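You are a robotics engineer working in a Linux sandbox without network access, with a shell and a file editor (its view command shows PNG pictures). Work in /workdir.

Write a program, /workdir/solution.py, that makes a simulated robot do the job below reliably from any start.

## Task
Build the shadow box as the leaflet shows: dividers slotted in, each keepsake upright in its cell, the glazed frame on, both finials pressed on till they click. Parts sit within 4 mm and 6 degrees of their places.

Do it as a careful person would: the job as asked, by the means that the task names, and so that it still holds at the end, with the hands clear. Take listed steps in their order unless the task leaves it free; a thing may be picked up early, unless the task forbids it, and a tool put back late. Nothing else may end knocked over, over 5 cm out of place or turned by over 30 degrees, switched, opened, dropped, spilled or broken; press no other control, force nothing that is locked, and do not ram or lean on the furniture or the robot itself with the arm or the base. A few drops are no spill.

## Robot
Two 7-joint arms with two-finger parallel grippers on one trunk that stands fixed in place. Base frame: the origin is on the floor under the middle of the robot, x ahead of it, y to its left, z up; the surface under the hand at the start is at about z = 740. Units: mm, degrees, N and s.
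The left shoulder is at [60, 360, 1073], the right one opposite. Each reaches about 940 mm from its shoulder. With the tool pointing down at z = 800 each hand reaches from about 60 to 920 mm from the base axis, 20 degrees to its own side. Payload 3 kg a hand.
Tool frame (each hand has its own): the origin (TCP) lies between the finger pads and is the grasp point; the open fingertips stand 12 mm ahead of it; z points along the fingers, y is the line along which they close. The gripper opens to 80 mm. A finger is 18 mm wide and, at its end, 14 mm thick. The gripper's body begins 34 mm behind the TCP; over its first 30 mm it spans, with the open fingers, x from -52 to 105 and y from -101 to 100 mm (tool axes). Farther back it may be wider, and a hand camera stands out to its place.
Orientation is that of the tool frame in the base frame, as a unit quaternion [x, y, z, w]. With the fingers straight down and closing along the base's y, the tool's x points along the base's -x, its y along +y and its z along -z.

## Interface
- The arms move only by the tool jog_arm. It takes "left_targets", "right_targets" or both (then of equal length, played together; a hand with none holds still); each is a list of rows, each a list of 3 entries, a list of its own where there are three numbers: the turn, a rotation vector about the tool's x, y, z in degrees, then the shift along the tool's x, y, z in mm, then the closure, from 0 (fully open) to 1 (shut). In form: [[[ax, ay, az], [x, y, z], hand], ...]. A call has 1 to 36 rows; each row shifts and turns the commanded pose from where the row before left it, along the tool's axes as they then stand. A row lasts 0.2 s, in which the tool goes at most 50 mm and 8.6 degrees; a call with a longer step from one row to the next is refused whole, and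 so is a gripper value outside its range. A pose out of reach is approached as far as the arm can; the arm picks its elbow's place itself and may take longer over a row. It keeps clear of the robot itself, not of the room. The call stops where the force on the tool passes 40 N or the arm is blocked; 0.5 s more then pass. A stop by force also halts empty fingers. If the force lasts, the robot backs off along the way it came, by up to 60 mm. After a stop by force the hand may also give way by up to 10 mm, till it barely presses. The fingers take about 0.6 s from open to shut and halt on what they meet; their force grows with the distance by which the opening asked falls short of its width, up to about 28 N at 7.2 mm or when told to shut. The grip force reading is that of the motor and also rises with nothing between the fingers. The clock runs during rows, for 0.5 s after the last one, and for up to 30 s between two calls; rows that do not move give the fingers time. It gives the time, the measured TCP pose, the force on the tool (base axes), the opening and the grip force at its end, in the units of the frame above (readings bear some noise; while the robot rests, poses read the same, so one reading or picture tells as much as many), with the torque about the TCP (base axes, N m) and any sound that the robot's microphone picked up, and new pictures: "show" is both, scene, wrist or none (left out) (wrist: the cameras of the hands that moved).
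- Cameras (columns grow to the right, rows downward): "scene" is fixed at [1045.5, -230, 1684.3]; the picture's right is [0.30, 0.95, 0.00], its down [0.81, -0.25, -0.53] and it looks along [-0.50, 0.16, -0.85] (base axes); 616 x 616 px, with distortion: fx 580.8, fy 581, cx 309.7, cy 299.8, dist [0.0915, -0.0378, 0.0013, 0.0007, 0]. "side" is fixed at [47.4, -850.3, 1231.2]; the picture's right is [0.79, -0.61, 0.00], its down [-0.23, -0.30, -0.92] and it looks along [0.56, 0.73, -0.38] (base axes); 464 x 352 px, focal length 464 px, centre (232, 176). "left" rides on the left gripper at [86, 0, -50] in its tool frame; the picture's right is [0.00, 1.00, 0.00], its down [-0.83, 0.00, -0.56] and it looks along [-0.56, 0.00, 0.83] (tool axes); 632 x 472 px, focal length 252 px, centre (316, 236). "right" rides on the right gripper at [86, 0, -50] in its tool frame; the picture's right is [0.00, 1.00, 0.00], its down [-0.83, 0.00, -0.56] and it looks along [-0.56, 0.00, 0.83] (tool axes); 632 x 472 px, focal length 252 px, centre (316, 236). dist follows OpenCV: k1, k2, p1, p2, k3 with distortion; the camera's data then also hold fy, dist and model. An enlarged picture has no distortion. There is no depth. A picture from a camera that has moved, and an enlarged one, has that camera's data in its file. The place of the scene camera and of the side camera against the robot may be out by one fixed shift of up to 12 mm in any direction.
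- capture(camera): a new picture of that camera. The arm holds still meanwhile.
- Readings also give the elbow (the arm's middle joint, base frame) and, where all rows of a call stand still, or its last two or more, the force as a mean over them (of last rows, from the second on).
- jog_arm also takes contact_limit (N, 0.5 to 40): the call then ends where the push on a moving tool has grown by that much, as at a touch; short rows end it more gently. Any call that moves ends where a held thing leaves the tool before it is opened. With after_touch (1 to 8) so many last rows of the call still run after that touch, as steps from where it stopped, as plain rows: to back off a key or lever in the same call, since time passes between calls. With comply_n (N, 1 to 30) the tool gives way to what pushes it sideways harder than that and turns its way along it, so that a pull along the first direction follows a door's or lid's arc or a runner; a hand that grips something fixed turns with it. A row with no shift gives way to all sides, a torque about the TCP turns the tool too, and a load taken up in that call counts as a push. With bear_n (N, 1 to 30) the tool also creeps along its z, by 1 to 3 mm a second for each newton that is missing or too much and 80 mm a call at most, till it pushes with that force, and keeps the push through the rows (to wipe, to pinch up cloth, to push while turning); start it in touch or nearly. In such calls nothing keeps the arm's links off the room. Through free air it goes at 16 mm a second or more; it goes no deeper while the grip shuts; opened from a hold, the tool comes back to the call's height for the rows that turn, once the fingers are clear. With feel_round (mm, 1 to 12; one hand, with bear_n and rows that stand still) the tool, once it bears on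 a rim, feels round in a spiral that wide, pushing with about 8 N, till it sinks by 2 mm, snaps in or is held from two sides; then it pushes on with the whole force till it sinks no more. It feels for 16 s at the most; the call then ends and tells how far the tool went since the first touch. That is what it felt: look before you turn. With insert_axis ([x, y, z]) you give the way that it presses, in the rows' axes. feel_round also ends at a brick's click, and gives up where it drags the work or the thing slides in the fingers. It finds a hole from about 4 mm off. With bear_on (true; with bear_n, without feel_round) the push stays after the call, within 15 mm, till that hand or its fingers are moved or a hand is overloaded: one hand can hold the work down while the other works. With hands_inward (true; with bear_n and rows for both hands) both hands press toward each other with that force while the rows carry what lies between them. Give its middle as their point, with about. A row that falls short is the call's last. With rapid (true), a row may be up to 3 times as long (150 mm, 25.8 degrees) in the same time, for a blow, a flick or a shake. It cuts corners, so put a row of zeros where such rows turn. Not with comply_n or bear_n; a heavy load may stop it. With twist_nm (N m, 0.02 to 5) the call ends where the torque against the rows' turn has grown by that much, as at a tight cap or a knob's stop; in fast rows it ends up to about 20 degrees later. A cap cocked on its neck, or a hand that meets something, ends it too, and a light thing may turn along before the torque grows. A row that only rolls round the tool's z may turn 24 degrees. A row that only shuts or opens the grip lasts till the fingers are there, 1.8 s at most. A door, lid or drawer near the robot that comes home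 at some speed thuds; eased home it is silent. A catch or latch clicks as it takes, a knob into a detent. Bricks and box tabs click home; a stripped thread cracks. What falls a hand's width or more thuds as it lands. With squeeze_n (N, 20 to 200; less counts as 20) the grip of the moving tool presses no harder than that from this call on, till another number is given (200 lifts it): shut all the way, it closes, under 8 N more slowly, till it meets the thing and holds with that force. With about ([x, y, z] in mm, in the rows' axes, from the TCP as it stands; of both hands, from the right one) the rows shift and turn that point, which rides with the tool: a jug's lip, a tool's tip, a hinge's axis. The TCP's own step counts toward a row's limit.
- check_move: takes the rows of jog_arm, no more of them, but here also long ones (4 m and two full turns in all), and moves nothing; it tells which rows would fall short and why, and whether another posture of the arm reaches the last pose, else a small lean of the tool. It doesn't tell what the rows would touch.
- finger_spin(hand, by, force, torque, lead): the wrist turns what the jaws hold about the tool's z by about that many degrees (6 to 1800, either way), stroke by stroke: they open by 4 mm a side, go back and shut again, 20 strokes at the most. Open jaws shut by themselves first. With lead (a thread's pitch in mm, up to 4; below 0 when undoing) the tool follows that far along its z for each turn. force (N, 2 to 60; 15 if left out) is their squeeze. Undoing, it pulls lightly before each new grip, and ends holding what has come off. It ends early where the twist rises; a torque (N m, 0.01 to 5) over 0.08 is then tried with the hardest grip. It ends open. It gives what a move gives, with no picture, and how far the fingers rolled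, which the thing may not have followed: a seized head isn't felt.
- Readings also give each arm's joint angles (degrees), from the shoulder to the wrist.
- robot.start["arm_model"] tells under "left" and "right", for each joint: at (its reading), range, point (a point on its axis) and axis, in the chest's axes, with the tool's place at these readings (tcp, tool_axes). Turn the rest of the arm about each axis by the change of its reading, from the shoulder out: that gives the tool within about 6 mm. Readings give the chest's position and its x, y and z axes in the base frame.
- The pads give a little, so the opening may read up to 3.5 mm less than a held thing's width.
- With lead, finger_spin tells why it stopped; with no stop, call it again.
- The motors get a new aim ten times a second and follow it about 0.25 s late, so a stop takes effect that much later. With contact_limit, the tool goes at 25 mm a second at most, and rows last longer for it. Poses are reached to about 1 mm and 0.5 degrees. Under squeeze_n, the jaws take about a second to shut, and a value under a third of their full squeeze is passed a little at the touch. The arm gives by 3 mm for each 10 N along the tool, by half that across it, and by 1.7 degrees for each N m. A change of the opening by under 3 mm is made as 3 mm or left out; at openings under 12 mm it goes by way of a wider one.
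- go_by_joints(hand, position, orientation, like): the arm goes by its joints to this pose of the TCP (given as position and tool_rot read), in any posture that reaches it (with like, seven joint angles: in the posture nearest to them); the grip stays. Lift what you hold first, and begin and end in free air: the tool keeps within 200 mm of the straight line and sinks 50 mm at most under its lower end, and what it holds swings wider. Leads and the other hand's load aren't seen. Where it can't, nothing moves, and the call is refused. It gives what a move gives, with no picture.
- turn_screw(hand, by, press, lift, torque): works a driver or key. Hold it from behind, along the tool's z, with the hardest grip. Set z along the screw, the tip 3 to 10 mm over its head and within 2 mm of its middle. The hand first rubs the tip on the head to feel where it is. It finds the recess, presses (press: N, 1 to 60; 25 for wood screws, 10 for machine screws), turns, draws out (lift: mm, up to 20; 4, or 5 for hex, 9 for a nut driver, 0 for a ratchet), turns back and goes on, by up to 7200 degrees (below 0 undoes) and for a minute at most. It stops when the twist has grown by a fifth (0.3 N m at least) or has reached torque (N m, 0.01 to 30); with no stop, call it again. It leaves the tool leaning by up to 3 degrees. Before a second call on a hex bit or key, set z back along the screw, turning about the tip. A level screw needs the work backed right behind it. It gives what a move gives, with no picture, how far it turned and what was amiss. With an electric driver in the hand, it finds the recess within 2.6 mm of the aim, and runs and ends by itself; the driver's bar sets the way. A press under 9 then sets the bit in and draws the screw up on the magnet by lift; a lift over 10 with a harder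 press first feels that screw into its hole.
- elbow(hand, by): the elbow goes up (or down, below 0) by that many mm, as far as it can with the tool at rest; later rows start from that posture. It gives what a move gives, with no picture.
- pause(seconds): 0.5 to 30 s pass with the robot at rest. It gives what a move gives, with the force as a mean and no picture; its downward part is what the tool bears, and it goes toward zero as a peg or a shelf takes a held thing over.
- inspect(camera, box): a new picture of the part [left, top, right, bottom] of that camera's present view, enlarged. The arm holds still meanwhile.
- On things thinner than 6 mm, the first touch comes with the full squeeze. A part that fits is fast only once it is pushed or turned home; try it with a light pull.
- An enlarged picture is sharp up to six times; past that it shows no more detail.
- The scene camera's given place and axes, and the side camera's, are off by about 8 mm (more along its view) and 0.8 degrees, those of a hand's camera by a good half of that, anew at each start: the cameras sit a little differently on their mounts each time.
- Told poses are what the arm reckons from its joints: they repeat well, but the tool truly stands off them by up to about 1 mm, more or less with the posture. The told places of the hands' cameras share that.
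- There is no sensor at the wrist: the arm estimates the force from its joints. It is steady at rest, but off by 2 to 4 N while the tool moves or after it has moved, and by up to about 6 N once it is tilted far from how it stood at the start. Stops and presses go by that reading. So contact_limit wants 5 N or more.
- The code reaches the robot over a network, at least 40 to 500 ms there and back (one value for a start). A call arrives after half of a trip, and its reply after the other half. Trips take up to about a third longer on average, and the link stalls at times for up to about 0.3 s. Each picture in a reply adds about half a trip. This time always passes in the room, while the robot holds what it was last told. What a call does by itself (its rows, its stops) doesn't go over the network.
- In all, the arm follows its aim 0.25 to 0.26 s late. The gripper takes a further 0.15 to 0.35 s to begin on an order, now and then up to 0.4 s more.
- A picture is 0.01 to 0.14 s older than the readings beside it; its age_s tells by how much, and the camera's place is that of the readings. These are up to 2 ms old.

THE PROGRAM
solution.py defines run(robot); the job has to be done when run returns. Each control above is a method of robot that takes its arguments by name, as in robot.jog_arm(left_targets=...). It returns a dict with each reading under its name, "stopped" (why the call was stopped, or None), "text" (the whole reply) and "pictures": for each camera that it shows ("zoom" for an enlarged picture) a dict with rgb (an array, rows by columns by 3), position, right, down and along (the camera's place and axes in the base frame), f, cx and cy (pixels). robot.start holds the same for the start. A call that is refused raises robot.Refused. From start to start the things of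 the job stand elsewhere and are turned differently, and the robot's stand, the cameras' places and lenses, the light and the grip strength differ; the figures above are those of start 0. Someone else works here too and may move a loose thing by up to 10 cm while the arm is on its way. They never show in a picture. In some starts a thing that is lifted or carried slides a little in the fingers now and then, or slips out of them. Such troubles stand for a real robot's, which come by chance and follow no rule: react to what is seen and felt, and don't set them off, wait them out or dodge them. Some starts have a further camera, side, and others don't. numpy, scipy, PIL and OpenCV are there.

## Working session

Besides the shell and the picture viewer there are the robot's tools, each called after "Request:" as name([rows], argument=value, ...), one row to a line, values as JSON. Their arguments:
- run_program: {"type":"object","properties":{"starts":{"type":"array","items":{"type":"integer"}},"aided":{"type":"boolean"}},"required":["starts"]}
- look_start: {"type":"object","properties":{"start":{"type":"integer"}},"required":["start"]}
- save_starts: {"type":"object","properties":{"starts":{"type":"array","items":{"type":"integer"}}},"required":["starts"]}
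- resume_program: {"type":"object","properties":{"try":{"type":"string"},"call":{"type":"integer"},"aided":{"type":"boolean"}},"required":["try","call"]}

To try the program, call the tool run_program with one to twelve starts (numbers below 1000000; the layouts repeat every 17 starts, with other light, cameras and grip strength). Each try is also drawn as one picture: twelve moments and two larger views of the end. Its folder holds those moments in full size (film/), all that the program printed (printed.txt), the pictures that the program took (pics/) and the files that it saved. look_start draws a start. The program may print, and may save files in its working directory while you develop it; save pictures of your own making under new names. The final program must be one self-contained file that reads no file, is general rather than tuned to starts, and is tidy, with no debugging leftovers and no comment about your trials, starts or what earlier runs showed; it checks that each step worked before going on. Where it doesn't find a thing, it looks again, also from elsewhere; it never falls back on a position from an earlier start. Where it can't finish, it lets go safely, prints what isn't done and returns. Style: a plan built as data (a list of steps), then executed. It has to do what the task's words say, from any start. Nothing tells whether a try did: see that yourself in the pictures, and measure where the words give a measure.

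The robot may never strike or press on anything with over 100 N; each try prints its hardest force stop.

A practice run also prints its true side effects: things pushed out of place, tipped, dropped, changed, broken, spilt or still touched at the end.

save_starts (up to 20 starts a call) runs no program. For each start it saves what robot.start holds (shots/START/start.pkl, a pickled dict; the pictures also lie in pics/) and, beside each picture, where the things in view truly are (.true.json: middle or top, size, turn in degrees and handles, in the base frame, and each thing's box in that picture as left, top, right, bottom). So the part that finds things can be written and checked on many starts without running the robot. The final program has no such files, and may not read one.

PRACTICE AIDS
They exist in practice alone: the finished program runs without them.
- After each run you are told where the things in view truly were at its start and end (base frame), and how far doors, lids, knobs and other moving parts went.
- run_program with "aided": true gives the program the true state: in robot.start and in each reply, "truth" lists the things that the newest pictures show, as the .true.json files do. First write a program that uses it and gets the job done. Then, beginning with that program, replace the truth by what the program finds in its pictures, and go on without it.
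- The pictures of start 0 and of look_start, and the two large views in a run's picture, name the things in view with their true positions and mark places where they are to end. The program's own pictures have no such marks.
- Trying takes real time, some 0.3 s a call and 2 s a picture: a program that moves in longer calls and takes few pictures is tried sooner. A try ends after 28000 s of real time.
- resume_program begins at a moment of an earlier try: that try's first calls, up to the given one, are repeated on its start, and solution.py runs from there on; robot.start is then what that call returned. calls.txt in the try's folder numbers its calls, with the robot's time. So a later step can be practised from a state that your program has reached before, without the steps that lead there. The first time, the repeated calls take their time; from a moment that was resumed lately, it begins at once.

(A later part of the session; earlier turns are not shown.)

```bash
cd /workdir; cat src/p3_vision.py src/p4_round.py src/p5_search.py
```

```text
# ---------------------------------------------------------------- pictures


def ramp(values, zero, one):
    return np.clip((values - zero) / (one - zero), 0, 1)


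def fill_hull(image, pixels, value):
    hull = cv2.convexHull(np.clip(pixels * 16, -1e6, 1e6).round().astype(np.int32))
    cv2.fillConvexPoly(image, hull, value, shift=4)


class View:
    """A picture of a hand's camera, together with where that hand stood."""

    def __init__(self, picture, arm):
        self.arm, self.tool, self.opening, self.load = arm, arm.measured, arm.opening, arm.load_hulls()
        u, _, v = np.linalg.svd(np.stack([picture[k] for k in ('right', 'down', 'along')], 1))
        self.told, self.joint_axes = Pose(picture['position'], u @ v), arm.joint_axes()
        self.f = picture['f']
        self.centre = np.array([picture['cx'], picture['cy']]) - 0.5
        self.raw = cv2.GaussianBlur(picture['rgb'].astype(np.float32), (0, 0), 0.7)
        self.size = np.array(self.raw.shape[1::-1])

    def corrected(self, mount, zeros):
        """The camera's pose if it sits so on the hand, and errors of the joints' zeros skew the hand so."""
        skew = turn(zeros @ self.joint_axes)
        return Pose(self.tool.p - skew @ self.tool.p, skew) @ self.told @ mount

    @property
    def camera(self):
        return self.corrected(self.arm.mount, self.arm.zeros)

    @property
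    def rgb(self):
        """The picture with the mat's colour made grey; what is overexposed stays white."""
        return np.minimum(self.raw * self.arm.white_balance, 255 * self.arm.white_balance.min())

    def project(self, points, camera=None):
        seen = (camera or self.camera).inverse(points)
        return seen[..., :2] / np.maximum(seen[..., 2:], 1.0) * self.f + self.centre

    def sample(self, image, pixels):
        """The image's values at these pixels; NaN outside it."""
        rows = pixels.reshape(len(pixels), -1, 2).astype(np.float32)
        values = cv2.remap(image.astype(np.float32), rows, None, cv2.INTER_LINEAR, borderValue=(np.nan,) * 4)
        return values.reshape(pixels.shape[:-1] + image.shape[2:])

    def clear_of(self, hulls=()):
        """1 where neither the gripper nor one of these convex bodies is in the way, else NaN."""
        clear = np.ones(self.raw.shape[:2], np.float32)
        inner = self.opening / 2 - 1
        fingers = [[*corners((-10, 10), (side * inner, side * (inner + 17)), (-6, 13)),
                    *corners((-13, 13), (side * (inner + 8), side * (inner + 52)), (-36,))]
                   for side in (-1, 1)]
        palm = corners((-52, 24), (-101, 101), (-34, -40))
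        for hull in [*map(self.tool, fingers), self.tool(palm), *self.load, *hulls]:
            if self.camera.inverse(hull)[:, 2].max() > 1:
                fill_hull(clear, self.project(hull), np.nan)
        return clear

    def colours(self, distance):
        """Each pixel's chroma (two numbers) and log2 brightness against the 40 mm or so round it."""
        rgb = self.rgb
        top = rgb.max(2)
        shrink = min(1.0, distance / self.f / 4)
        small = cv2.resize(np.minimum(top, 255), None, fx=shrink, fy=shrink, interpolation=cv2.INTER_AREA)
        around = cv2.resize(cv2.medianBlur(small.astype(np.uint8), 21).astype(np.float32), tuple(self.size))
        hue = np.radians(cv2.cvtColor(rgb, cv2.COLOR_RGB2HSV)[..., 0])
        chroma = (top - rgb.min(2)) / (top + 8)
        return np.dstack([chroma * np.cos(hue), chroma * np.sin(hue), np.log2((top + 4) / (around + 4))])


# ---------------------------------------------------------------- straight-edged things


def box_edges(kind, eye):
    """The edges that bound a box and its hollow as seen from `eye`: (start, end, outward)."""
    edges = []
    for shape, sense in ((kind.outside, 1), (kind.inside, -1)):
        if not shape:
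            continue
        half, low, high = np.array([*shape[:2], 0]), shape[2], shape[3]
        facing = {(axis, side): eye[axis] * side > half[axis] for axis in (0, 1) for side in SIDES}
        for (axis, side), faces_eye in facing.items():
            out, along = np.eye(3)[axis] * side, np.eye(3)[1 - axis] * half * 0.87
            middle = out * half + Z * (low if faces_eye == (sense > 0) else high)
            edges.append((middle - along, middle + along, out * sense))
        for x, y in itertools.product(SIDES, SIDES):
            if sense > 0 and high - low > 20 and facing[0, x] != facing[1, y]:
                corner = half * (x, y, 0)
                edges.append((corner + Z * (low + 3), corner + Z * (high - 3), np.array([x, y, 0])))
    return edges


class EdgePoints:
    """Points of a model's edges, each with the pixel where a view shows that edge.
    With `place`, the model is built into the thing whose pose is given."""

    def __init__(self, view, kind, pose, reach, place=Pose()):
        edges = box_edges(kind, (pose @ place).inverse(view.camera.p))
        start, end, outward = (np.array(part)[:, None] for part in zip(*edges))
        start, end, outward = place(start), place(end), outward @ place.R.T
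        points = start + (end - start) * np.linspace(0, 1, 30)[:, None]
        pixels = view.project(pose(points))
        along = view.project(pose(points + (end - start) * 1e-3)) - pixels
        normals = along[..., ::-1] * (-1, 1) / (np.linalg.norm(along, axis=2, keepdims=True) + 1e-9)
        normals *= np.sign(((view.project(pose(points + outward)) - pixels) * normals).sum(2))[..., None]
        scale = view.f / np.linalg.norm(pose(points) - view.camera.p, axis=2)
        steps = np.linspace(-1, 1, 41) * np.maximum(reach * scale, 2.5)[..., None]
        rays = pixels[:, :, None] + normals[:, :, None] * steps[..., None]
        width = np.maximum(steps[..., 1:2, None] - steps[..., :1, None], 0.75) * normals[:, :, None]
        image = view.rgb * view.clear_of()[..., None]
        before, after = view.sample(image, rays - width), view.sample(image, rays + width)
        change = np.nan_to_num(before - after)
        fall = change @ kind.tint if reach > 2 else np.linalg.norm(change, axis=3) / 1.7
        light = np.nan_to_num(before + after).mean(3) / 2
        contrast = fall / (light + 25)
        votes = uniform_filter1d(np.minimum(contrast, 0.6), 9 if reach > 2 else 3, axis=1)
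        best = np.clip(votes.argmax(2), 1, 39)[..., None]
        near = np.abs(np.arange(41) - best) * (steps[..., 1:2] - steps[..., :1]) <= 1.6
        weights = (np.maximum(fall, 0) * light) ** 2 * near + 1e-9
        offsets = (weights * steps).sum(2) / weights.sum(2)
        self.visible = np.isfinite(view.sample(image, pixels)[..., 0])
        found = self.visible & (np.take_along_axis(contrast, best, 2)[..., 0] > 0.025)
        self.view, self.points, self.normals = view, points[found], normals[found]
        self.pixels = (pixels + normals * offsets[..., None])[found]
        self.scale = scale[found]

    def errors(self, pose, camera=None):
        """By how many mm each point misses its edge."""
        gap = self.view.project(pose(self.points), camera) - self.pixels
        return (gap * self.normals).sum(1) / self.scale


def least_squares(errors, start, leeway, tolerance):
    """Robust Gauss-Newton; `leeway` is how far each number is expected to lie from zero."""
    x, leeway = np.array(start, float), np.array(leeway, float)
    for _ in range(5):
        r = errors(x)
        J = np.stack([(errors(x + step) - r) / 1e-3 for step in np.eye(len(x)) * 1e-3], 1)
        weighted = J.T / (1 + (r / tolerance) ** 2) ** 2 / 8
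        x -= np.linalg.solve(weighted @ J + np.diag(leeway ** -2), weighted @ r + x / leeway ** 2)
    return x


def narrowing(reach):
    return [r for r in (36, 22, 14, 9, 5, 3) if r <= reach] + [1.8, 1.2, 1.2]


def agreement(found, errors, tolerance=0.6):
    """The share of the visible edge points that lie where the model has them."""
    return (np.abs(errors) < tolerance).sum() / max(sum(f.visible.sum() for f in found), 30)


def rough_agreement(kind, pose, views):
    """The same with room for a camera's errors: it tells a true fit from a chance one, not a good from a fair."""
    found = [EdgePoints(view, kind, pose, 1.8) for view in views]
    return agreement(found, np.concatenate([f.errors(pose) for f in found]), 1.3)


def best_fit(fits):
    return max(fits, key=lambda fit: fit[1])


def fit_edges(kind, pose, views, reach, leeway=(20, 20, 0.01, 0.01, 0.01, 10), guides=()):
    """The pose near this one that lays the kind's edges on those in the views, and how well.
    Guides are (kind, place) of things built into it, which keep the first steps from going astray."""
    change = np.zeros(6)
    for span in narrowing(reach):
        models = [(kind, Pose()), *(guides if span > 2 else ())]
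        found = [EdgePoints(view, model, pose.nudged(change), span, place) for view in views for model, place in models]

        def errors(x):
            return np.concatenate([f.errors(pose.nudged(x)) for f in found])

        change = least_squares(errors, change, leeway, span / 2.5)
    return pose.nudged(change), agreement(found, errors(change))


def calibrate(arm, case, views):
    """From views of the empty case: its pose, how well that fits, the camera's mount and the joints' zeros."""
    def unpack(numbers):
        return case.at_height(MAT_Z).nudged(numbers[:6]), Pose().nudged(numbers[6:12]), numbers[12:]

    def errors(numbers):
        pose, mount, zeros = unpack(numbers)
        return np.concatenate([f.errors(pose, f.view.corrected(mount, zeros)) for f in found])

    x = np.zeros(19)
    for span in [36, *narrowing(36)]:
        guess, arm.mount, arm.zeros = unpack(x)
        found = [EdgePoints(view, CASE, guess, span) for view in views]
        leeway = [30, 30, 0.5, 0.01, 0.01, 10] + [4, 4, 8, 0.5, 0.5, 0.5] + [0.5 if span < 20 else 0.01] * 7
        x = least_squares(errors, x, leeway, span / 2.5)
    pose, mount, zeros = unpack(x)
    return pose, agreement(found, errors(x)), mount, zeros


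# ---------------------------------------------------------------- silhouettes


class Patch:
    """The part of a view round a thing, with each pixel's odds for each of its paints."""

    LOW, BIN, BINS = np.array([-1, -1, -3]), np.array([0.025, 0.025, 0.12]), (80, 80, 42)

    def __init__(self, view, kind, pose, reach, hulls):
        middle = pose(kind.middle)
        distance = np.linalg.norm(middle - view.camera.p)
        outline = view.project(middle + (kind.radius + reach + 6) * SPHERE)
        outline = np.clip(outline, -0.1 * view.size, 1.1 * view.size)
        self.size = 140 if isinstance(kind, Round) else 300
        self.origin, self.zoom = outline.min(0), self.size / np.maximum(np.ptp(outline, axis=0), 20)
        pixels = np.dstack(np.meshgrid(*[np.arange(self.size)] * 2)) / self.zoom + self.origin
        colours = view.sample(view.colours(distance) * view.clear_of(hulls)[..., None], pixels)
        self.seen, self.colours = np.isfinite(colours[..., 0]), np.nan_to_num(colours)
        bins = np.clip((self.colours - self.LOW) / self.BIN, 0, np.array(self.BINS) - 1).astype(int)
        self.bins = np.ravel_multi_index(np.moveaxis(bins, 2, 0), self.BINS)
        steps = [np.linalg.norm(np.diff(colours * (3, 3, 1), axis=axis), axis=2) for axis in (0, 1)]
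        steps = [np.nan_to_num(step) for step in steps]
        self.edges = [60 * np.clip(step - gaussian_filter(step, 3), 0, 0.1) for step in steps]
        self.view, self.camera, self.kind = view, view.camera, kind
        self.per_mm = view.f / distance * math.sqrt(self.zoom.prod())
        self.learn(pose, reach)

    def labels(self, pose):
        """For each pixel, the number of the thing's paint that it would show, else 0."""
        image = np.zeros((self.size, self.size), np.uint8)
        eye_height = (self.camera.p - pose.p) @ pose.R[:, 2]
        for number, points in sorted(self.kind.pieces, key=lambda piece: -abs(piece[1][:, 2].mean() - eye_height)):
            fill_hull(image, (self.view.project(pose(points), self.camera) - self.origin) * self.zoom, number)
        return image

    def density(self, where):
        counts = np.bincount(self.bins[where & self.seen], minlength=math.prod(self.BINS))
        smooth = gaussian_filter(counts.reshape(self.BINS).astype(np.float32), 1.0, truncate=3)
        return smooth.ravel()[self.bins] / (counts.sum() + 30) / self.BIN.prod()

    def learn(self, pose, doubt):
        """Learn the colours round the thing and, once its pose is in little doubt, on it."""
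        labels = self.labels(pose)
        away = cv2.distanceTransform((labels == 0).astype(np.uint8), cv2.DIST_L2, 3) / self.per_mm
        ground = self.density((away > doubt) & (away < doubt + 8)) + 0.3
        odds = [np.zeros(labels.shape)]
        for number, paint in enumerate(self.kind.paints, 1):
            density = paint.density(self.colours)
            if doubt < 2:
                core = cv2.erode((labels == number).astype(np.uint8), np.ones((5, 5))) > 0
                density = 0.3 * density + 0.7 * self.density(core)
            odds.append(np.clip(np.log((density + 0.3) / ground), -3, 3) * self.seen)
        self.odds = np.stack(odds).astype(np.float32)

    def evidence(self, pose):
        """The summed log odds, by area in mm^2, for the thing being at this pose."""
        labels = self.labels(pose)
        outline = sum(edge[np.diff(labels, axis=axis) != 0].sum() for axis, edge in enumerate(self.edges))
        return (np.take_along_axis(self.odds, labels[None], 0).sum() + outline) / self.per_mm ** 2

    def likeness(self, pose):
        """The mean log odds where the thing would show; 0 if too little of it is in view."""
        labels = self.labels(pose)
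        shown = max(((labels > 0) & self.seen).sum(), 0.5 * (self.kind.radius * self.per_mm) ** 2)
        return np.take_along_axis(self.odds, labels[None], 0).sum() / shown


def evidence(patches, pose):
    return sum(patch.evidence(pose) for patch in patches)


def climb(patches, pose, steps):
    """The best pose nearby; `steps` are first steps along x, y, z and about its own axes, 0 for none."""
    steps, kind = np.array(steps, float), patches[0].kind
    free = (np.eye(6)[:len(steps)] * steps[:, None])[steps > 0]

    def moved(x):
        change = x @ free
        R = pose.R @ turn(change[3:])
        return Pose(pose(kind.middle) + change[:3] - R @ kind.middle, R)

    simplex = np.vstack([np.zeros(len(free)), np.eye(len(free))])
    best = minimize(lambda x: -evidence(patches, moved(x)), simplex[0], method='Nelder-Mead',
                    options={'initial_simplex': simplex, 'xatol': 0.04, 'fatol': np.inf, 'maxfev': 260})
    return moved(best.x)


def fit_round(patches, pose, reach, leaning):
    """The pose of a round thing near this one, whichever way up it lies; upright in case of doubt.
    `leaning` gives the poses near a pose in which the ground would make it lean."""
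    kind = patches[0].kind

    def merit(guess):
        total = evidence(patches, guess)
        return total - 0.08 * abs(total) * (guess.tilt > 60)

    pose = climb(patches, pose, (reach / 2, reach / 2, 2, 0, 0))
    overturned = [-Z, *(turn(axis * tilt) @ Z for axis in CIRCLE[::3] for tilt in (70, 115))]
    for doubt in (1.5, 0.75):
        middle = pose(kind.middle)
        guesses = sorted((kind.lying(middle, axis) for axis in overturned), key=merit)[-3:]
        guesses += [pose, kind.lying(middle, Z), *sorted(leaning(pose), key=merit)[-2:]]
        pose = max((climb(patches, guess, (1.5, 1.5, 1.5, 15, 15)) for guess in guesses), key=merit)
        for patch in patches:
            patch.learn(pose, doubt)
    return climb(patches, pose, (0.6, 0.6, 0.6, 4, 4))


def fit_fallen(patches, pose):
    """The pose of a box near this one, whether it stands, leans or lies."""
    kind = patches[0].kind

    def tumbled(guess, rotation):
        return guess @ Pose(kind.middle, turn(rotation)) @ Pose(-kind.middle)

    def best(guesses, steps):
        return max((climb(patches, guess, steps) for guess in guesses), key=lambda fit: evidence(patches, fit))

    pose = best([pose], (10, 10, 10, 0, 4, 4))
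    for doubt in (4, 1.5):
        pose = best((tumbled(pose, rotation) for rotation in kind.tumbles), (4, 4, 4, 15, 2, 2))
        for patch in patches:
            patch.learn(pose, doubt)
    either_way = [guess for guess in (pose, tumbled(pose, X * 180)) if guess.tilt < 140]
    return best(either_way, (1.5, 1.5, 1.5, 5, 0.7, 0.7))


# ---------------------------------------------------------------- searching the table


class Map:
    """Views laid onto a horizontal grid, to look for shapes by their true size and colour."""

    def __init__(self, views, low, high, step, hulls=()):
        self.step, self.views = step, views
        axes = [np.arange(a, b, step) for a, b in zip(low[:2], high[:2])]
        self.xy = np.stack(np.meshgrid(*axes, indexing='ij'), -1)
        self.colours = [view.colours(130) * view.clear_of(hulls)[..., None] for view in views]

    def at(self, heights):
        return np.dstack([self.xy, np.broadcast_to(heights, self.xy.shape[:2])])

    def layers(self, paint, *heights):
        """For each view, how well each cell shows the paint at all these heights; NaN if unseen."""
        layers = []
        for view, colours in zip(self.views, self.colours):
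            match, layer = paint.match(colours), 1.0
            for z in heights:
                points = self.at(z)
                steep = np.linalg.norm(points - view.camera.p, axis=2) < 1.9 * (view.camera.p[2] - z)
                layer = layer * np.where(steep, view.sample(match, view.project(points)), np.nan)
            layers.append(layer)
        return np.array(layers, np.float32)

    def stencil(self, radius, yaw=0.0):
        """The coordinates, in axes turned by yaw, of the cells round a point."""
        span = np.arange(-math.ceil(radius / self.step), math.ceil(radius / self.step) + 1) * self.step
        return np.stack(np.meshgrid(span, span, indexing='ij'), -1) @ turn(Z * yaw)[:2, :2]

    @staticmethod
    def means(layers, *shapes):
        """For each shape, the layers' mean under it at each cell."""
        count = np.isfinite(layers).sum(0)
        both = np.dstack([np.nansum(layers, 0) / np.maximum(count, 1), count > 0]).astype(np.float32)
        for shape in shapes:
            sums = cv2.filter2D(both, -1, shape / np.float32(shape.sum()), borderType=cv2.BORDER_CONSTANT)
            yield sums[..., 0] / np.maximum(sums[..., 1], 0.8)

    def peaks(self, score, count):
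        for _ in range(count):
            cell = np.unravel_index(score.argmax(), score.shape)
            yield cell
            score = np.where(np.linalg.norm(self.xy - self.xy[cell], axis=2) < 25, -1, score)

    def seek_round(self, kind, ground):
        """The likeliest places of a round thing, as (score, pose), given the ground's height at each cell."""
        scores = []
        for paint, radius, height in kind.marks:
            cells = self.stencil(radius + 16)
            distance = np.linalg.norm(cells, axis=2)
            ring = (distance > radius + 5) & (distance < radius + 16)
            sectors = (ring & (cells @ way[:2] > 0.87 * distance) for way in CIRCLE[::3])
            on, *beside = self.means(self.layers(paint, ground + height), distance <= radius, *sectors)
            scores.append(on - np.sort(beside, 0)[-3:].mean(0))
        score = (scores[0] + np.mean(scores, 0)) / 2
        return [(score[cell], Pose((*self.xy[cell], ground[cell]))) for cell in self.peaks(score, 10)]

    def seek_box(self, kind, base, yaws=range(0, 180, 3)):
        """The likeliest places of a box, as (score, pose); a box looks the same turned half round."""
        heights = (10, 24) if isinstance(kind, Divider) else (kind.height,)
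        layers = self.layers(kind.paint, *(base + height for height in heights))
        band = kind.half[0] - kind.inside[0] if kind.inside else np.inf
        scores = []
        for yaw in yaws:
            along, across = np.moveaxis(kind.half - np.abs(self.stencil(np.hypot(*kind.half) + 20, yaw)), 2, 0)
            depth = np.minimum(along, across)
            flanks = [np.abs(depth - band - 22) < 8]
            if kind is not CASE:    # its outer walls and its shadow are as dark as its rim
                flanks += [(np.abs(along + 10) < 5) & (across >= 0), (np.abs(across + 10) < 5) & (along >= 0)]
            on, *beside = self.means(layers, (depth >= 0) & (depth <= band), *(f for f in flanks if f.any()))
            scores.append(on - np.max(beside, 0))
        score, best = np.max(scores, 0), np.argmax(scores, 0)
        return [(score[cell], Pose.level(*self.xy[cell], base, yaws[best[cell]])) for cell in self.peaks(score, 3)]

    def seek_fallen(self, kind):
        """The likeliest places of a divider or frame that may lie on the mat, the rack or the case."""
        heights = [MAT_Z + below for below in (0, RACK.height, CASE.height)]
        if isinstance(kind, Divider):
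            found = self.seek_box(kind, RACK_Z) + [(score, pose @ Pose((0, 13.5, 2), turn(X * 90)))
                                                   for z in heights for score, pose in self.seek_box(kind.flat, z)]
        else:
            found = [candidate for z in heights for candidate in self.seek_box(kind, z)]
        return sorted(found, key=lambda candidate: -candidate[0])
```

```bash
cd /workdir; cat src/p6_arm.py src/p7_scene.py
```

```text
# ---------------------------------------------------------------- the arms

SHOULDER = np.array([60.0, 360.0, 0.0])     # the left one, from the chest
UPPER_ARM, FOREARM, STRETCHED = 326.6, 392.7, 719.0
FLANGE = 207.0      # behind the TCP
PLAIN_POSTURE = [0, 5, 0, 120, 0, 55, 0]
OPEN = 80.0
AMONG_THINGS = 860.0    # the height below which a hand or its load may meet something


class Setback(Exception):
    """A step went wrong in a way that another attempt may mend."""


@dataclass
class Load:
    """What a hand holds: the thing, its pose in the tool's axes, and the tool and opening when taken."""

    thing: object
    pose: Pose
    origin: Pose
    opening: float


class Arm:
    """One arm: where it is aimed, what it reads, what it holds and how its camera sits."""

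    def __init__(self, robot, name):
        self.robot, self.name = robot, name
        self.side = 1 if name == 'left' else -1
        self.shoulder = robot.start['chest position'] + SHOULDER * (1, self.side, 1)
        self.model = robot.start['arm_model'][name]
        self.mount, self.zeros, self.white_balance = Pose(), np.zeros(7), np.ones(3, np.float32)
        self.load, self.clicks, self.stuck = None, 0, False
        self.read(robot.start)
        self.aim, self.width = self.measured, OPEN
        self.first_view = View(robot.start['pictures'][name], self)
        self.lens = self.measured.inverse @ self.first_view.told

    def read(self, reply):
        *axis, cosine = reply[f'{self.name}_tool_rot']
        angle = 2 * math.degrees(math.atan2(np.linalg.norm(axis), cosine))
        self.measured = Pose(reply[f'{self.name}_position'], turn(unit(axis) * angle))
        self.opening = reply[f'{self.name}_gripper_width']
        self.elbow, self.joints = np.array(reply[f'{self.name}_elbow']), reply[f'{self.name}_joint angles']
        self.clicks += any(sound in str(reply.get('heard')) for sound in ('snap', 'click'))
        return reply

    def joint_axes(self):
        """The directions of the joints' axes as they now stand."""
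        axes, R = [], np.eye(3)
        for axis, first, angle in zip(self.model['axis'], self.model['at'], self.joints):
            axes.append(R @ axis)
            R = R @ turn(unit(axis) * (angle - first))
        return np.array(axes)

    def holds(self):
        return self.load is not None and self.opening > max(self.load.opening - 3, self.load.opening / 2)

    def load_hulls(self):
        """The convex parts of what it holds, in the base frame."""
        if not self.load:
            return []
        kind = self.load.thing.kind
        return [(self.measured @ self.load.pose)(part) for part in kind.solids or [kind.points]]

    def attitude(self, pose):
        """The swing of the fingers from straight down, and the hand's yaw within its wrist's range."""
        tip = swing(-Z, pose.R[:, 2])
        yaw = Pose(R=turn(-tip) @ pose.R @ pointing_down()).yaw
        return np.array([*tip, wrapped(yaw, -80 * self.side)])

    def wrist(self, pose):
        """The way from the shoulder to the wrist."""
        fingers = pose.R[:, 2]
        flange = pose.p - FLANGE * fingers - self.shoulder
        return flange - 88 * unit(flange - fingers * (flange @ fingers))

    def reaches(self, pose, margin=11):
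        """Whether the pose lies within the arm's reach."""
        turned = abs(self.attitude(pose)[3] + 80 * self.side)
        return 228 < np.linalg.norm(self.wrist(pose)) < STRETCHED - margin and turned < 150

    def bend(self, pose):
        """By how much the fingers point below the forearm's line while the elbow is up."""
        wrist = self.wrist(pose)
        span = np.linalg.norm(wrist)
        cosine = min(1, (FOREARM ** 2 + span ** 2 - UPPER_ARM ** 2) / (2 * FOREARM * span))
        below = turn(unit(np.cross(Z, wrist)) * (math.degrees(math.acos(cosine)) + 102)) @ wrist
        return 90 - angle_between(pose.R[:, 2], below)

    def raise_elbow(self):
        """Bring back an elbow that has swung sideways, unless that would flip the wrist over."""
        swung = abs(self.joints[2]) > 35 or (self.elbow - self.shoulder)[1] * self.side > 45
        if swung and self.bend(self.aim) > 10:
            self.read(self.robot.elbow(hand=self.name, by=250))

    @property
    def wound_up(self):
        """Whether a move has fallen short, or the shoulder or the wrist has turned half round."""
        return self.stuck or max(abs(self.joints[2]), abs(self.joints[4])) > 90

    def unwind(self):
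        """Go by the joints from high over the table to a plain posture, if there is a way."""
        with contextlib.suppress(self.robot.Refused):
            self.read(self.robot.go_by_joints(hand=self.name, position=[600, 300 * self.side, 1000],
                                              orientation=[0, 1, 0, 0], like=PLAIN_POSTURE))
        self.aim, self.stuck = self.measured, False

    def rows(self, way, pace, spin, sink=8.0):
        """Rows that lead from the present aim through these poses; down among the things, they sink slowly."""
        rows, last = [], self.aim
        for goal in way:
            start, first, change = last, self.attitude(last), self.attitude(goal) - self.attitude(last)
            descent = min(start.p[2], AMONG_THINGS) - goal.p[2]
            count = math.ceil(max(np.linalg.norm(goal.p - start.p) / pace, np.linalg.norm(change) / spin,
                                  descent / sink, 0.01))
            for share in np.arange(1, count + 1) / count:
                *tip, yaw = first + change * share
                pose = Pose(start.p + (goal.p - start.p) * share, turn(tip) @ pointing_down(yaw))
                step, last = last.inverse @ pose, pose
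                rows.append([np.degrees(cv2.Rodrigues(step.R)[0].ravel()).tolist(), step.p.tolist(),
                             1 - float(self.width) / OPEN])
        return rows

    def can_follow(self, way):
        reply = self.robot.check_move(**{f'{self.name}_targets': self.rows(way, 400, 45, 400)})
        return f'{self.name} hand would fall short' not in reply

    def move(self, *way, pace=45.0, spin=8.0, rest=0, **options):
        """Go through these poses and stay for `rest` rows; gives the reason if the move ended early."""
        rows = self.rows([*way, *way[-1:] * rest], pace, spin)
        for first in range(0, len(rows), 36):
            reply = self.read(self.robot.jog_arm(**{f'{self.name}_targets': rows[first:first + 36]}, **options))
            stop = reply['stopped']
            if 'out of reach' in reply['text']:
                stop, self.stuck = f'the {self.name} hand fell short', True
            if stop:
                break
        self.aim = self.measured if stop or 'bear_n' in options else way[-1]
        return stop

    def grip(self, width):
        self.width = width
        self.move(self.aim, rest=2)

    def look(self, points=None):
        """A view from the hand's camera, enlarged to these points if any are given."""
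        if points is None:
            return View(self.robot.capture(camera=self.name)['pictures'][self.name], self)
        whole = self.first_view.size
        pixels = np.clip(self.first_view.project(points, self.measured @ self.lens @ self.mount), 0, whole)
        size = whole * np.clip((np.ptp(pixels, axis=0) / whole).max(), 1 / 6, 1)
        low = np.clip((pixels.min(0) + pixels.max(0) - size) / 2, 0, whole - size)
        box = [int(edge) for edge in (*low, *(low + size))]
        return View(self.robot.inspect(camera=self.name, box=box)['pictures']['zoom'], self)


# ---------------------------------------------------------------- what stands where


@dataclass(eq=False)
class Thing:
    kind: object
    pose: Pose = None       # None while its whereabouts are unknown
    place: Pose = None      # in the case's axes, once it is built in
    home: Pose = None       # where it was first taken from
    views: tuple = ()       # in which it was last seen from close by
    missed_at: object = None    # where a last glance before the pick did not show it
    astray: bool = False    # it may have fallen or been knocked
    clicked: bool = False
    presses: int = 0

    @property
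    def middle(self):
        return self.pose(self.kind.middle)


BODY = np.array([((-26, -101, -110), (26, 101, -36)), ((-52, -45, -110), (0, 45, -43)),
                 ((0, -45, -110), (98, 45, -50)), ((-55, -55, -260), (55, 55, -110))], float)


def hand_outline(opening):
    """The corners of the fingertips, palm, camera and wrist, in tool axes."""
    tips = corners(9 * SIDES, np.outer(SIDES, (opening / 2, opening / 2 + 13.6)).ravel(), (FINGERTIP,))
    return np.vstack([tips, *(corners(*box.T) for box in BODY)])


def hand_distance(opening, points):
    """The least distance of the hand from these points in tool axes; below zero if one lies in it."""
    x, y, z = np.abs(points[:, 0]), np.abs(points[:, 1]) - opening / 2, points[:, 2]
    thickness = 13.6 + 0.62 * np.clip(-3.5 - z, 0, 40)
    fingers = np.stack([x - 9, np.maximum(-y, y - thickness), z - FINGERTIP], 1)
    beyond = np.vstack([fingers[None], np.maximum(BODY[:, None, 0] - points, points - BODY[:, None, 1])])
    outside = np.sqrt((np.maximum(beyond, 0) ** 2).sum(2))
    return np.where(outside > 0, outside, beyond.max(2)).min(initial=50.0)


class Scene:
    """The mat and the things on and round it, as far as they have been seen."""

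    def __init__(self):
        self.mat = None
        self.case, self.rack = Thing(CASE), Thing(RACK)
        self.parts = [Thing(step.kind) for step in PLAN]
        self.frame = next(part for part in self.parts if part.kind is FRAME)

    @property
    def landmark(self):
        """What tells where the case is: the frame, once that is on."""
        return self.frame if self.frame.place else self.case

    def guides(self, thing):
        """The crests of the dividers that are built into the thing, with their places."""
        return [(part.kind.crest, part.place) for part in self.parts
                if thing is self.case and isinstance(part.kind, Divider) and part.place]

    def known(self, but=None):
        return [t for t in (self.case, self.rack, *self.parts) if t.pose is not None and t is not but]

    def obstacles(self, but=None):
        rim = self.mat(MAT.points) if self.mat else np.zeros((0, 3))
        return np.vstack([rim, *(thing.pose(thing.kind.points) for thing in self.known(but))])

    def hiding(self, thing, eye):
        """The walls and bars that stand between the eye and the thing, and a divider's twin."""
        hulls = []
        for other in self.known(thing):
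            if other.kind is thing.kind and isinstance(other.kind, Divider):
                hulls.append(other.pose(other.kind.hull + np.sign(other.kind.hull - other.kind.middle)))
            middle, seen_from = other.pose.inverse([thing.middle, eye])
            for solid in other.kind.solids:
                nearest = np.clip(middle, solid.min(0), solid.max(0))
                if (seen_from - nearest) @ (nearest - middle) > 0:
                    hulls.append(other.pose(solid))
        return hulls

    def update(self, thing, pose):
        """Note a thing's pose; the landmark takes the case and all that is built into it along."""
        thing.pose = pose
        if thing is self.landmark:
            self.case.pose = pose @ (thing.place or Pose()).inverse
            for part in self.parts:
                if part.place:
                    part.pose = self.case.pose @ part.place

    def masks(self, sought=None, look_inside=False):
        """Convex bodies round the known things, where a search need not look; the glass is a place to look."""
        bodies = []
        for thing in self.known(sought):
            kind = thing.kind
            parts = [kind.hull if kind.solids else kind.points]
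            if kind in (CASE, FRAME):
                parts = kind.solids if look_inside or self.frame.place else parts
            elif look_inside if kind is RACK else self.under_glass(thing):
                continue
            bodies += [thing.pose(part + 4 * np.sign(part - part.mean(0))) for part in parts]
        return bodies

    def under_glass(self, thing):
        return bool(self.frame.place and thing.place and thing.place.p[2] < CASE.height)

    def ground(self, points):
        """The height of the table, the mat, the case's floor or the frame's glass at these points."""
        heights = TABLE_Z
        for pose, half, top in ((self.mat, MAT.half + 1, MAT.height), (self.case.pose, CASE.inside[:2], FLOOR),
                                (self.frame.pose, FRAME.inside[:2], GLASS)):
            if pose:
                spots = pose.inverse(points * (1, 1, 0) + Z * pose.p[2]) * (1, 1, 0)
                heights = np.where((np.abs(spots[..., :2]) < half).all(-1), pose(spots + Z * top)[..., 2], heights)
        return heights

    def rest_height(self, kind, pose):
        """The height at which a box of this kind rests, if nothing is amiss, where this pose is."""
        if self.case.pose and (np.abs(self.case.pose.inverse(pose.p)[:2]) < CASE.half).all():
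            return MAT_Z + next((step.z for step in PLAN if step.kind is kind), 0)
        return RACK_Z if isinstance(kind, Divider) else MAT_Z

    def could_rest(self, thing, pose):
        """Whether a round thing can lie so: not within a wall or bar, and on the ground unless on a box."""
        if self.under_glass(thing):
            return True
        points, on_a_box = pose(thing.kind.points), False
        for other in self.known(thing):
            if isinstance(other.kind, Box):
                middle = other.pose.inverse(pose(thing.kind.middle))
                on_a_box |= (np.abs(middle[:2]) < other.kind.half + thing.kind.radius).all()
                if other.kind.inside and any((np.abs(middle - solid.mean(0)) < np.ptp(solid, axis=0) / 2 + 2).all()
                                             for solid in other.kind.solids):
                    return False
        ground = self.ground(points)
        return ground.min() - 5 < points[:, 2].min() < ground.max() + (60 if on_a_box else 5)

    def astride(self, kind, pose, shift=0):
        """The pose of a round thing that stands here, or so much farther out, over the mat's edge; else None."""
        spot = self.mat.inverse(pose.p)
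        beyond = np.abs(spot[:2]) - MAT.half
        if not 0.5 < beyond.max() + shift < kind.foot - 1:
            return None
        outward = self.mat.R[:, beyond.argmax()] * np.sign(spot[beyond.argmax()])
        sine = MAT.height / (1.08 * (beyond.max() + shift) + kind.foot)
        axis = outward * sine + Z * math.sqrt(1 - sine ** 2)
        foot = pose.at_height(TABLE_Z + kind.foot * sine).p + outward * shift
        return kind.lying(foot + axis * kind.height / 2, axis)

    def room(self, tool, opening, obstacles):
        """How far the hand stays from the obstacles, the table, the leaflet and the table's ends."""
        outline = tool(hand_outline(opening))
        left, near, up = self.mat.inverse(outline).T
        leaflet = np.where(np.abs(left) < 250, MAT.half[1] + 8 + 0.55 * up + near, np.inf)
        least = min((outline[:, 2] - self.ground(outline)).min(), leaflet.min(), 580 - np.abs(left).max())
        if least < 0:
            return least
        points = tool.inverse(obstacles)
        close = (np.abs(points) < (17, 70, 20)).all(1) | (points[:, 2] < -20)
        return min(least, hand_distance(opening, points[close]))

    def free_spots(self, thing, near):
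        """A few roomy spots on the mat, the nearer to a point the better."""
        grid = corners(range(-340, 341, 20), range(-90, 131, 20), (MAT.height,))
        spots = self.mat(grid)
        gaps = np.array([np.linalg.norm(self.obstacles(thing)[:, :2] - spot[:2], axis=1).min() for spot in spots])
        for other in self.known(thing):
            if other.kind.solids:
                gaps[(np.abs(other.pose.inverse(spots)[:, :2]) < other.kind.half).all(1)] = 0
        roomy = gaps > np.linalg.norm(thing.kind.points[:, :2], axis=1).max() + 16
        merit = np.where(roomy, np.minimum(gaps, 70) - 0.2 * np.linalg.norm(spots - near, axis=1), -np.inf)
        chosen = []
        while len(chosen) < 6 and np.isfinite(merit.max()):
            chosen.append(spots[merit.argmax()])
            merit[np.linalg.norm(spots - chosen[-1], axis=1) < 60] = -np.inf
        return chosen


# ---------------------------------------------------------------- choosing grips


@dataclass
class Transfer:
    """A way to take a thing and set it down elsewhere."""

    cost: float
    arm: Arm
    grip: Grip
    opening: float      # on the way to the thing
    approach: Pose      # of the tool, with the fingertips just clear of the thing
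    pick: Pose          # of the tool
    put: Pose           # of the tool
    drop: float = 0     # how far the thing falls because the fingers can't follow it down
    handed: object = None   # the transfer by which the other hand brings it to the pick


class Planner:
    """Weighs the grips of one thing against the arms' reach and the room for the hand."""

    RELEASE = 4.0   # by how much the fingers open to let go
    MEETING = np.array([520.0, -80.0, 960.0])     # where a thing goes from hand to hand

    def __init__(self, scene, thing):
        self.scene, self.thing, self.obstacles = scene, thing, scene.obstacles(thing)

    @staticmethod
    def strain(arm, tool):
        """The cost of an awkward pose; infinite if it is out of reach or deep in the other arm's half."""
        across = max(-arm.side * tool([0 * Z, -FLANGE * Z])[:, 1])
        if tool.R[2, 2] > -0.5 or across > 260 or not arm.reaches(tool, 2):
            return np.inf
        *tip, yaw = arm.attitude(tool)
        excesses = ((abs(yaw + 80 * arm.side) - 118) / 3, across / 50, -arm.bend(tool) / 3,
                    np.linalg.norm(arm.wrist(tool)) - STRETCHED + 14)
        return np.linalg.norm(tip) / 12 + abs(yaw) / 50 + np.maximum(excesses, 0).sum()

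    def meeting_strain(self, arm, tool):
        """The same where two hands meet: each stays on its own side, and neither points up."""
        if tool.R[2, 2] > 0.2 or (tool(-Z * 100) - self.MEETING)[1] * arm.side < 30 or not arm.reaches(tool):
            return np.inf
        return abs(arm.attitude(tool)[3] + 50 * arm.side) / 5

    def approach(self, pick):
        back = -pick.R[:, 2]
        over = ((self.thing.pose(self.thing.kind.points) - pick.p) @ back).max() + FINGERTIP + 8
        return pick.shifted(back * over)

    def picks(self, arm, grip):
        kind = self.thing.kind
        if hand_distance(grip.width + 4, grip.pose.inverse(kind.points)) < 0:
            return
        for symmetry in [Pose()] if grip.improvised else kind.turns:
            tool = self.thing.pose @ symmetry @ grip.pose
            strain = self.strain(arm, tool)
            options = []
            for spare in (15, 10, 7, 5) if strain < np.inf else ():
                room = self.scene.room(tool, grip.width + spare, self.obstacles)
                if room > 0.5:
                    options.append((strain + 10 / min(room, 5) + 30 / spare - 4, grip.width + spare))
                if not -5 < room < 4:
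                    break
            if options:
                cost, opening = min(options)
                yield cost, tool, opening

    def pinches(self):
        """Grips from above that close on the thing whichever way it lies."""
        pose, grips = self.thing.pose, []
        for yaw, lean, along, depth in itertools.product(range(0, 360, 15), (0, 20, -20), (0, 4, -4), (4, 0)):
            R = pointing_down(yaw, lean)
            tool = Pose(self.thing.middle + R @ (along, 0, depth - FINGERTIP), R)
            x, y, z = tool.inverse(pose(self.thing.kind.points)).T
            between = y[(np.abs(x) < 9) & (z < FINGERTIP - 1)]
            if len(between):
                centred = pose.inverse @ tool @ Pose(Y * (between.min() + between.max()) / 2)
                grips.append(Grip(centred, np.ptp(between) - 1, np.ptp(between) + abs(along) - depth, True))
        return sorted(grips, key=lambda grip: grip.cost)

    def resting(self, near, tilts):
        """Goals, as (cost, pose), on free spots of the mat with one of these tilts."""
        kind, goals = self.thing.kind, []
        for rank, spot in enumerate(self.scene.free_spots(self.thing, near)):
            for tilt, symmetry in itertools.product(tilts, kind.turns[::2]):
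                pose = symmetry @ Pose(R=turn(Y * tilt))
                shift = spot - Z * pose(kind.points)[:, 2].min() - pose(kind.middle) * (1, 1, 0)
                goals.append((2 * rank + abs(tilt), pose.shifted(shift)))
        return goals

    def puts(self, arm, grip, goals, drops):
        for cost, goal in goals:
            tool = goal @ grip.pose
            strain = self.strain(arm, tool)
            for drop in drops if strain < np.inf else ():
                room = self.scene.room(tool.shifted(Z * (drop - 2)), grip.width + self.RELEASE, self.obstacles)
                if room > -0.3 and all(self.scene.room(tool.shifted(Z * (drop + up)), grip.width, self.obstacles) > 1
                                       for up in (0, 8, 16)):
                    yield cost + strain + 2 * drop + 2 * max(0, 2 - room), tool.shifted(Z * drop), drop
                    break

    def best(self, arms, grips, goals, drops=(0,)):
        """Transfers, cheapest first, to one of the goals, which are given as (cost, pose)."""
        found = []
        for grip, arm in itertools.product(grips, arms):
            if len(found) > 20 and grip.cost > min(transfer.cost for transfer in found):
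                break
            picks = sorted(self.picks(arm, grip), key=lambda pick: pick[0])[:3]
            puts = sorted(self.puts(arm, grip, goals, drops), key=lambda put: put[0])[:3] if picks else []
            for (first, pick, opening), (second, put, drop) in itertools.product(picks, puts):
                roll = abs(arm.attitude(put)[3] - arm.attitude(pick)[3])
                cost = grip.cost + first + second + roll / 100 + 2 * (arm is not self.thing.views[0].arm)
                found.append(Transfer(cost, arm, grip, opening, self.approach(pick), pick, put, drop))
        return sorted(found, key=lambda transfer: transfer.cost)

    def presses(self, arms):
        """Transfers, cheapest first, that set the ends of shut fingers on top of the thing."""
        kind = self.thing.kind
        grips = [Round.grip(kind.height + 0.3 * abs(lean) + 1, 0, lean, 0, abs(lean)) for lean in (0, 12, -12)]
        return self.best(arms, grips, [(0, self.thing.pose @ symmetry) for symmetry in kind.turns])

    def nudges(self, arms, way):
        """The same on its rear shoulder, leaning the way it is to go: so it neither tips nor stays behind."""
        points, ahead, found = self.thing.pose(self.thing.kind.points), unit(way), []
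        for lean, yaw, inward in itertools.product((20, 14, 8), range(0, 360, 15), (0, 3, 5, 6.5)):
            tip = turn(np.cross(ahead, Z) * lean)
            depths = points @ tip @ -Z
            shoulder = points[depths < depths.min() + 0.2].mean(0)
            tool = Pose(shoulder + tip @ (ahead * inward + Z * FINGERTIP), tip @ pointing_down(yaw))
            room = min(self.scene.room(tool.shifted(shift), 0, self.obstacles) for shift in (0 * way, way))
            for arm in arms if room > 0.5 else ():
                cost = self.strain(arm, tool) + 100 / lean + inward / 2 + 6 / min(room, 2)
                found.append(Transfer(cost, arm, None, 0, tool, tool, tool))
        return sorted((transfer for transfer in found if transfer.cost < np.inf), key=lambda transfer: transfer.cost)

    def relays(self, arms, goals):
        """Transfers, cheapest first, in which the thing is turned over by going from hand to hand."""
        kind, found = self.thing.kind, []
        offers = [Pose(self.MEETING - R @ kind.middle, R) for R in kind.offers]
        for grips, (giver, taker), offer in itertools.product(kind.relays, (arms, arms[::-1]), offers):
            (giving, taking), (given, taken) = grips, (offer @ grip.pose for grip in grips)
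            meeting = self.meeting_strain(giver, given) + self.meeting_strain(taker, taken)
            if meeting == np.inf:
                continue
            picks = sorted(self.picks(giver, giving), key=lambda pick: pick[0])[:2]
            puts = sorted(self.puts(taker, taking, goals, (0,)), key=lambda put: put[0])[:2] if picks else []
            for (first, pick, opening), (second, put, _) in itertools.product(picks, puts):
                handed = Transfer(0, giver, giving, opening, self.approach(pick), pick, given)
                found.append(Transfer(giving.cost + first + meeting + second, taker, taking, taking.width + 26,
                                      taken @ Pose(-Z * 90), taken, put, handed=handed))
        return sorted(found, key=lambda transfer: transfer.cost)
```

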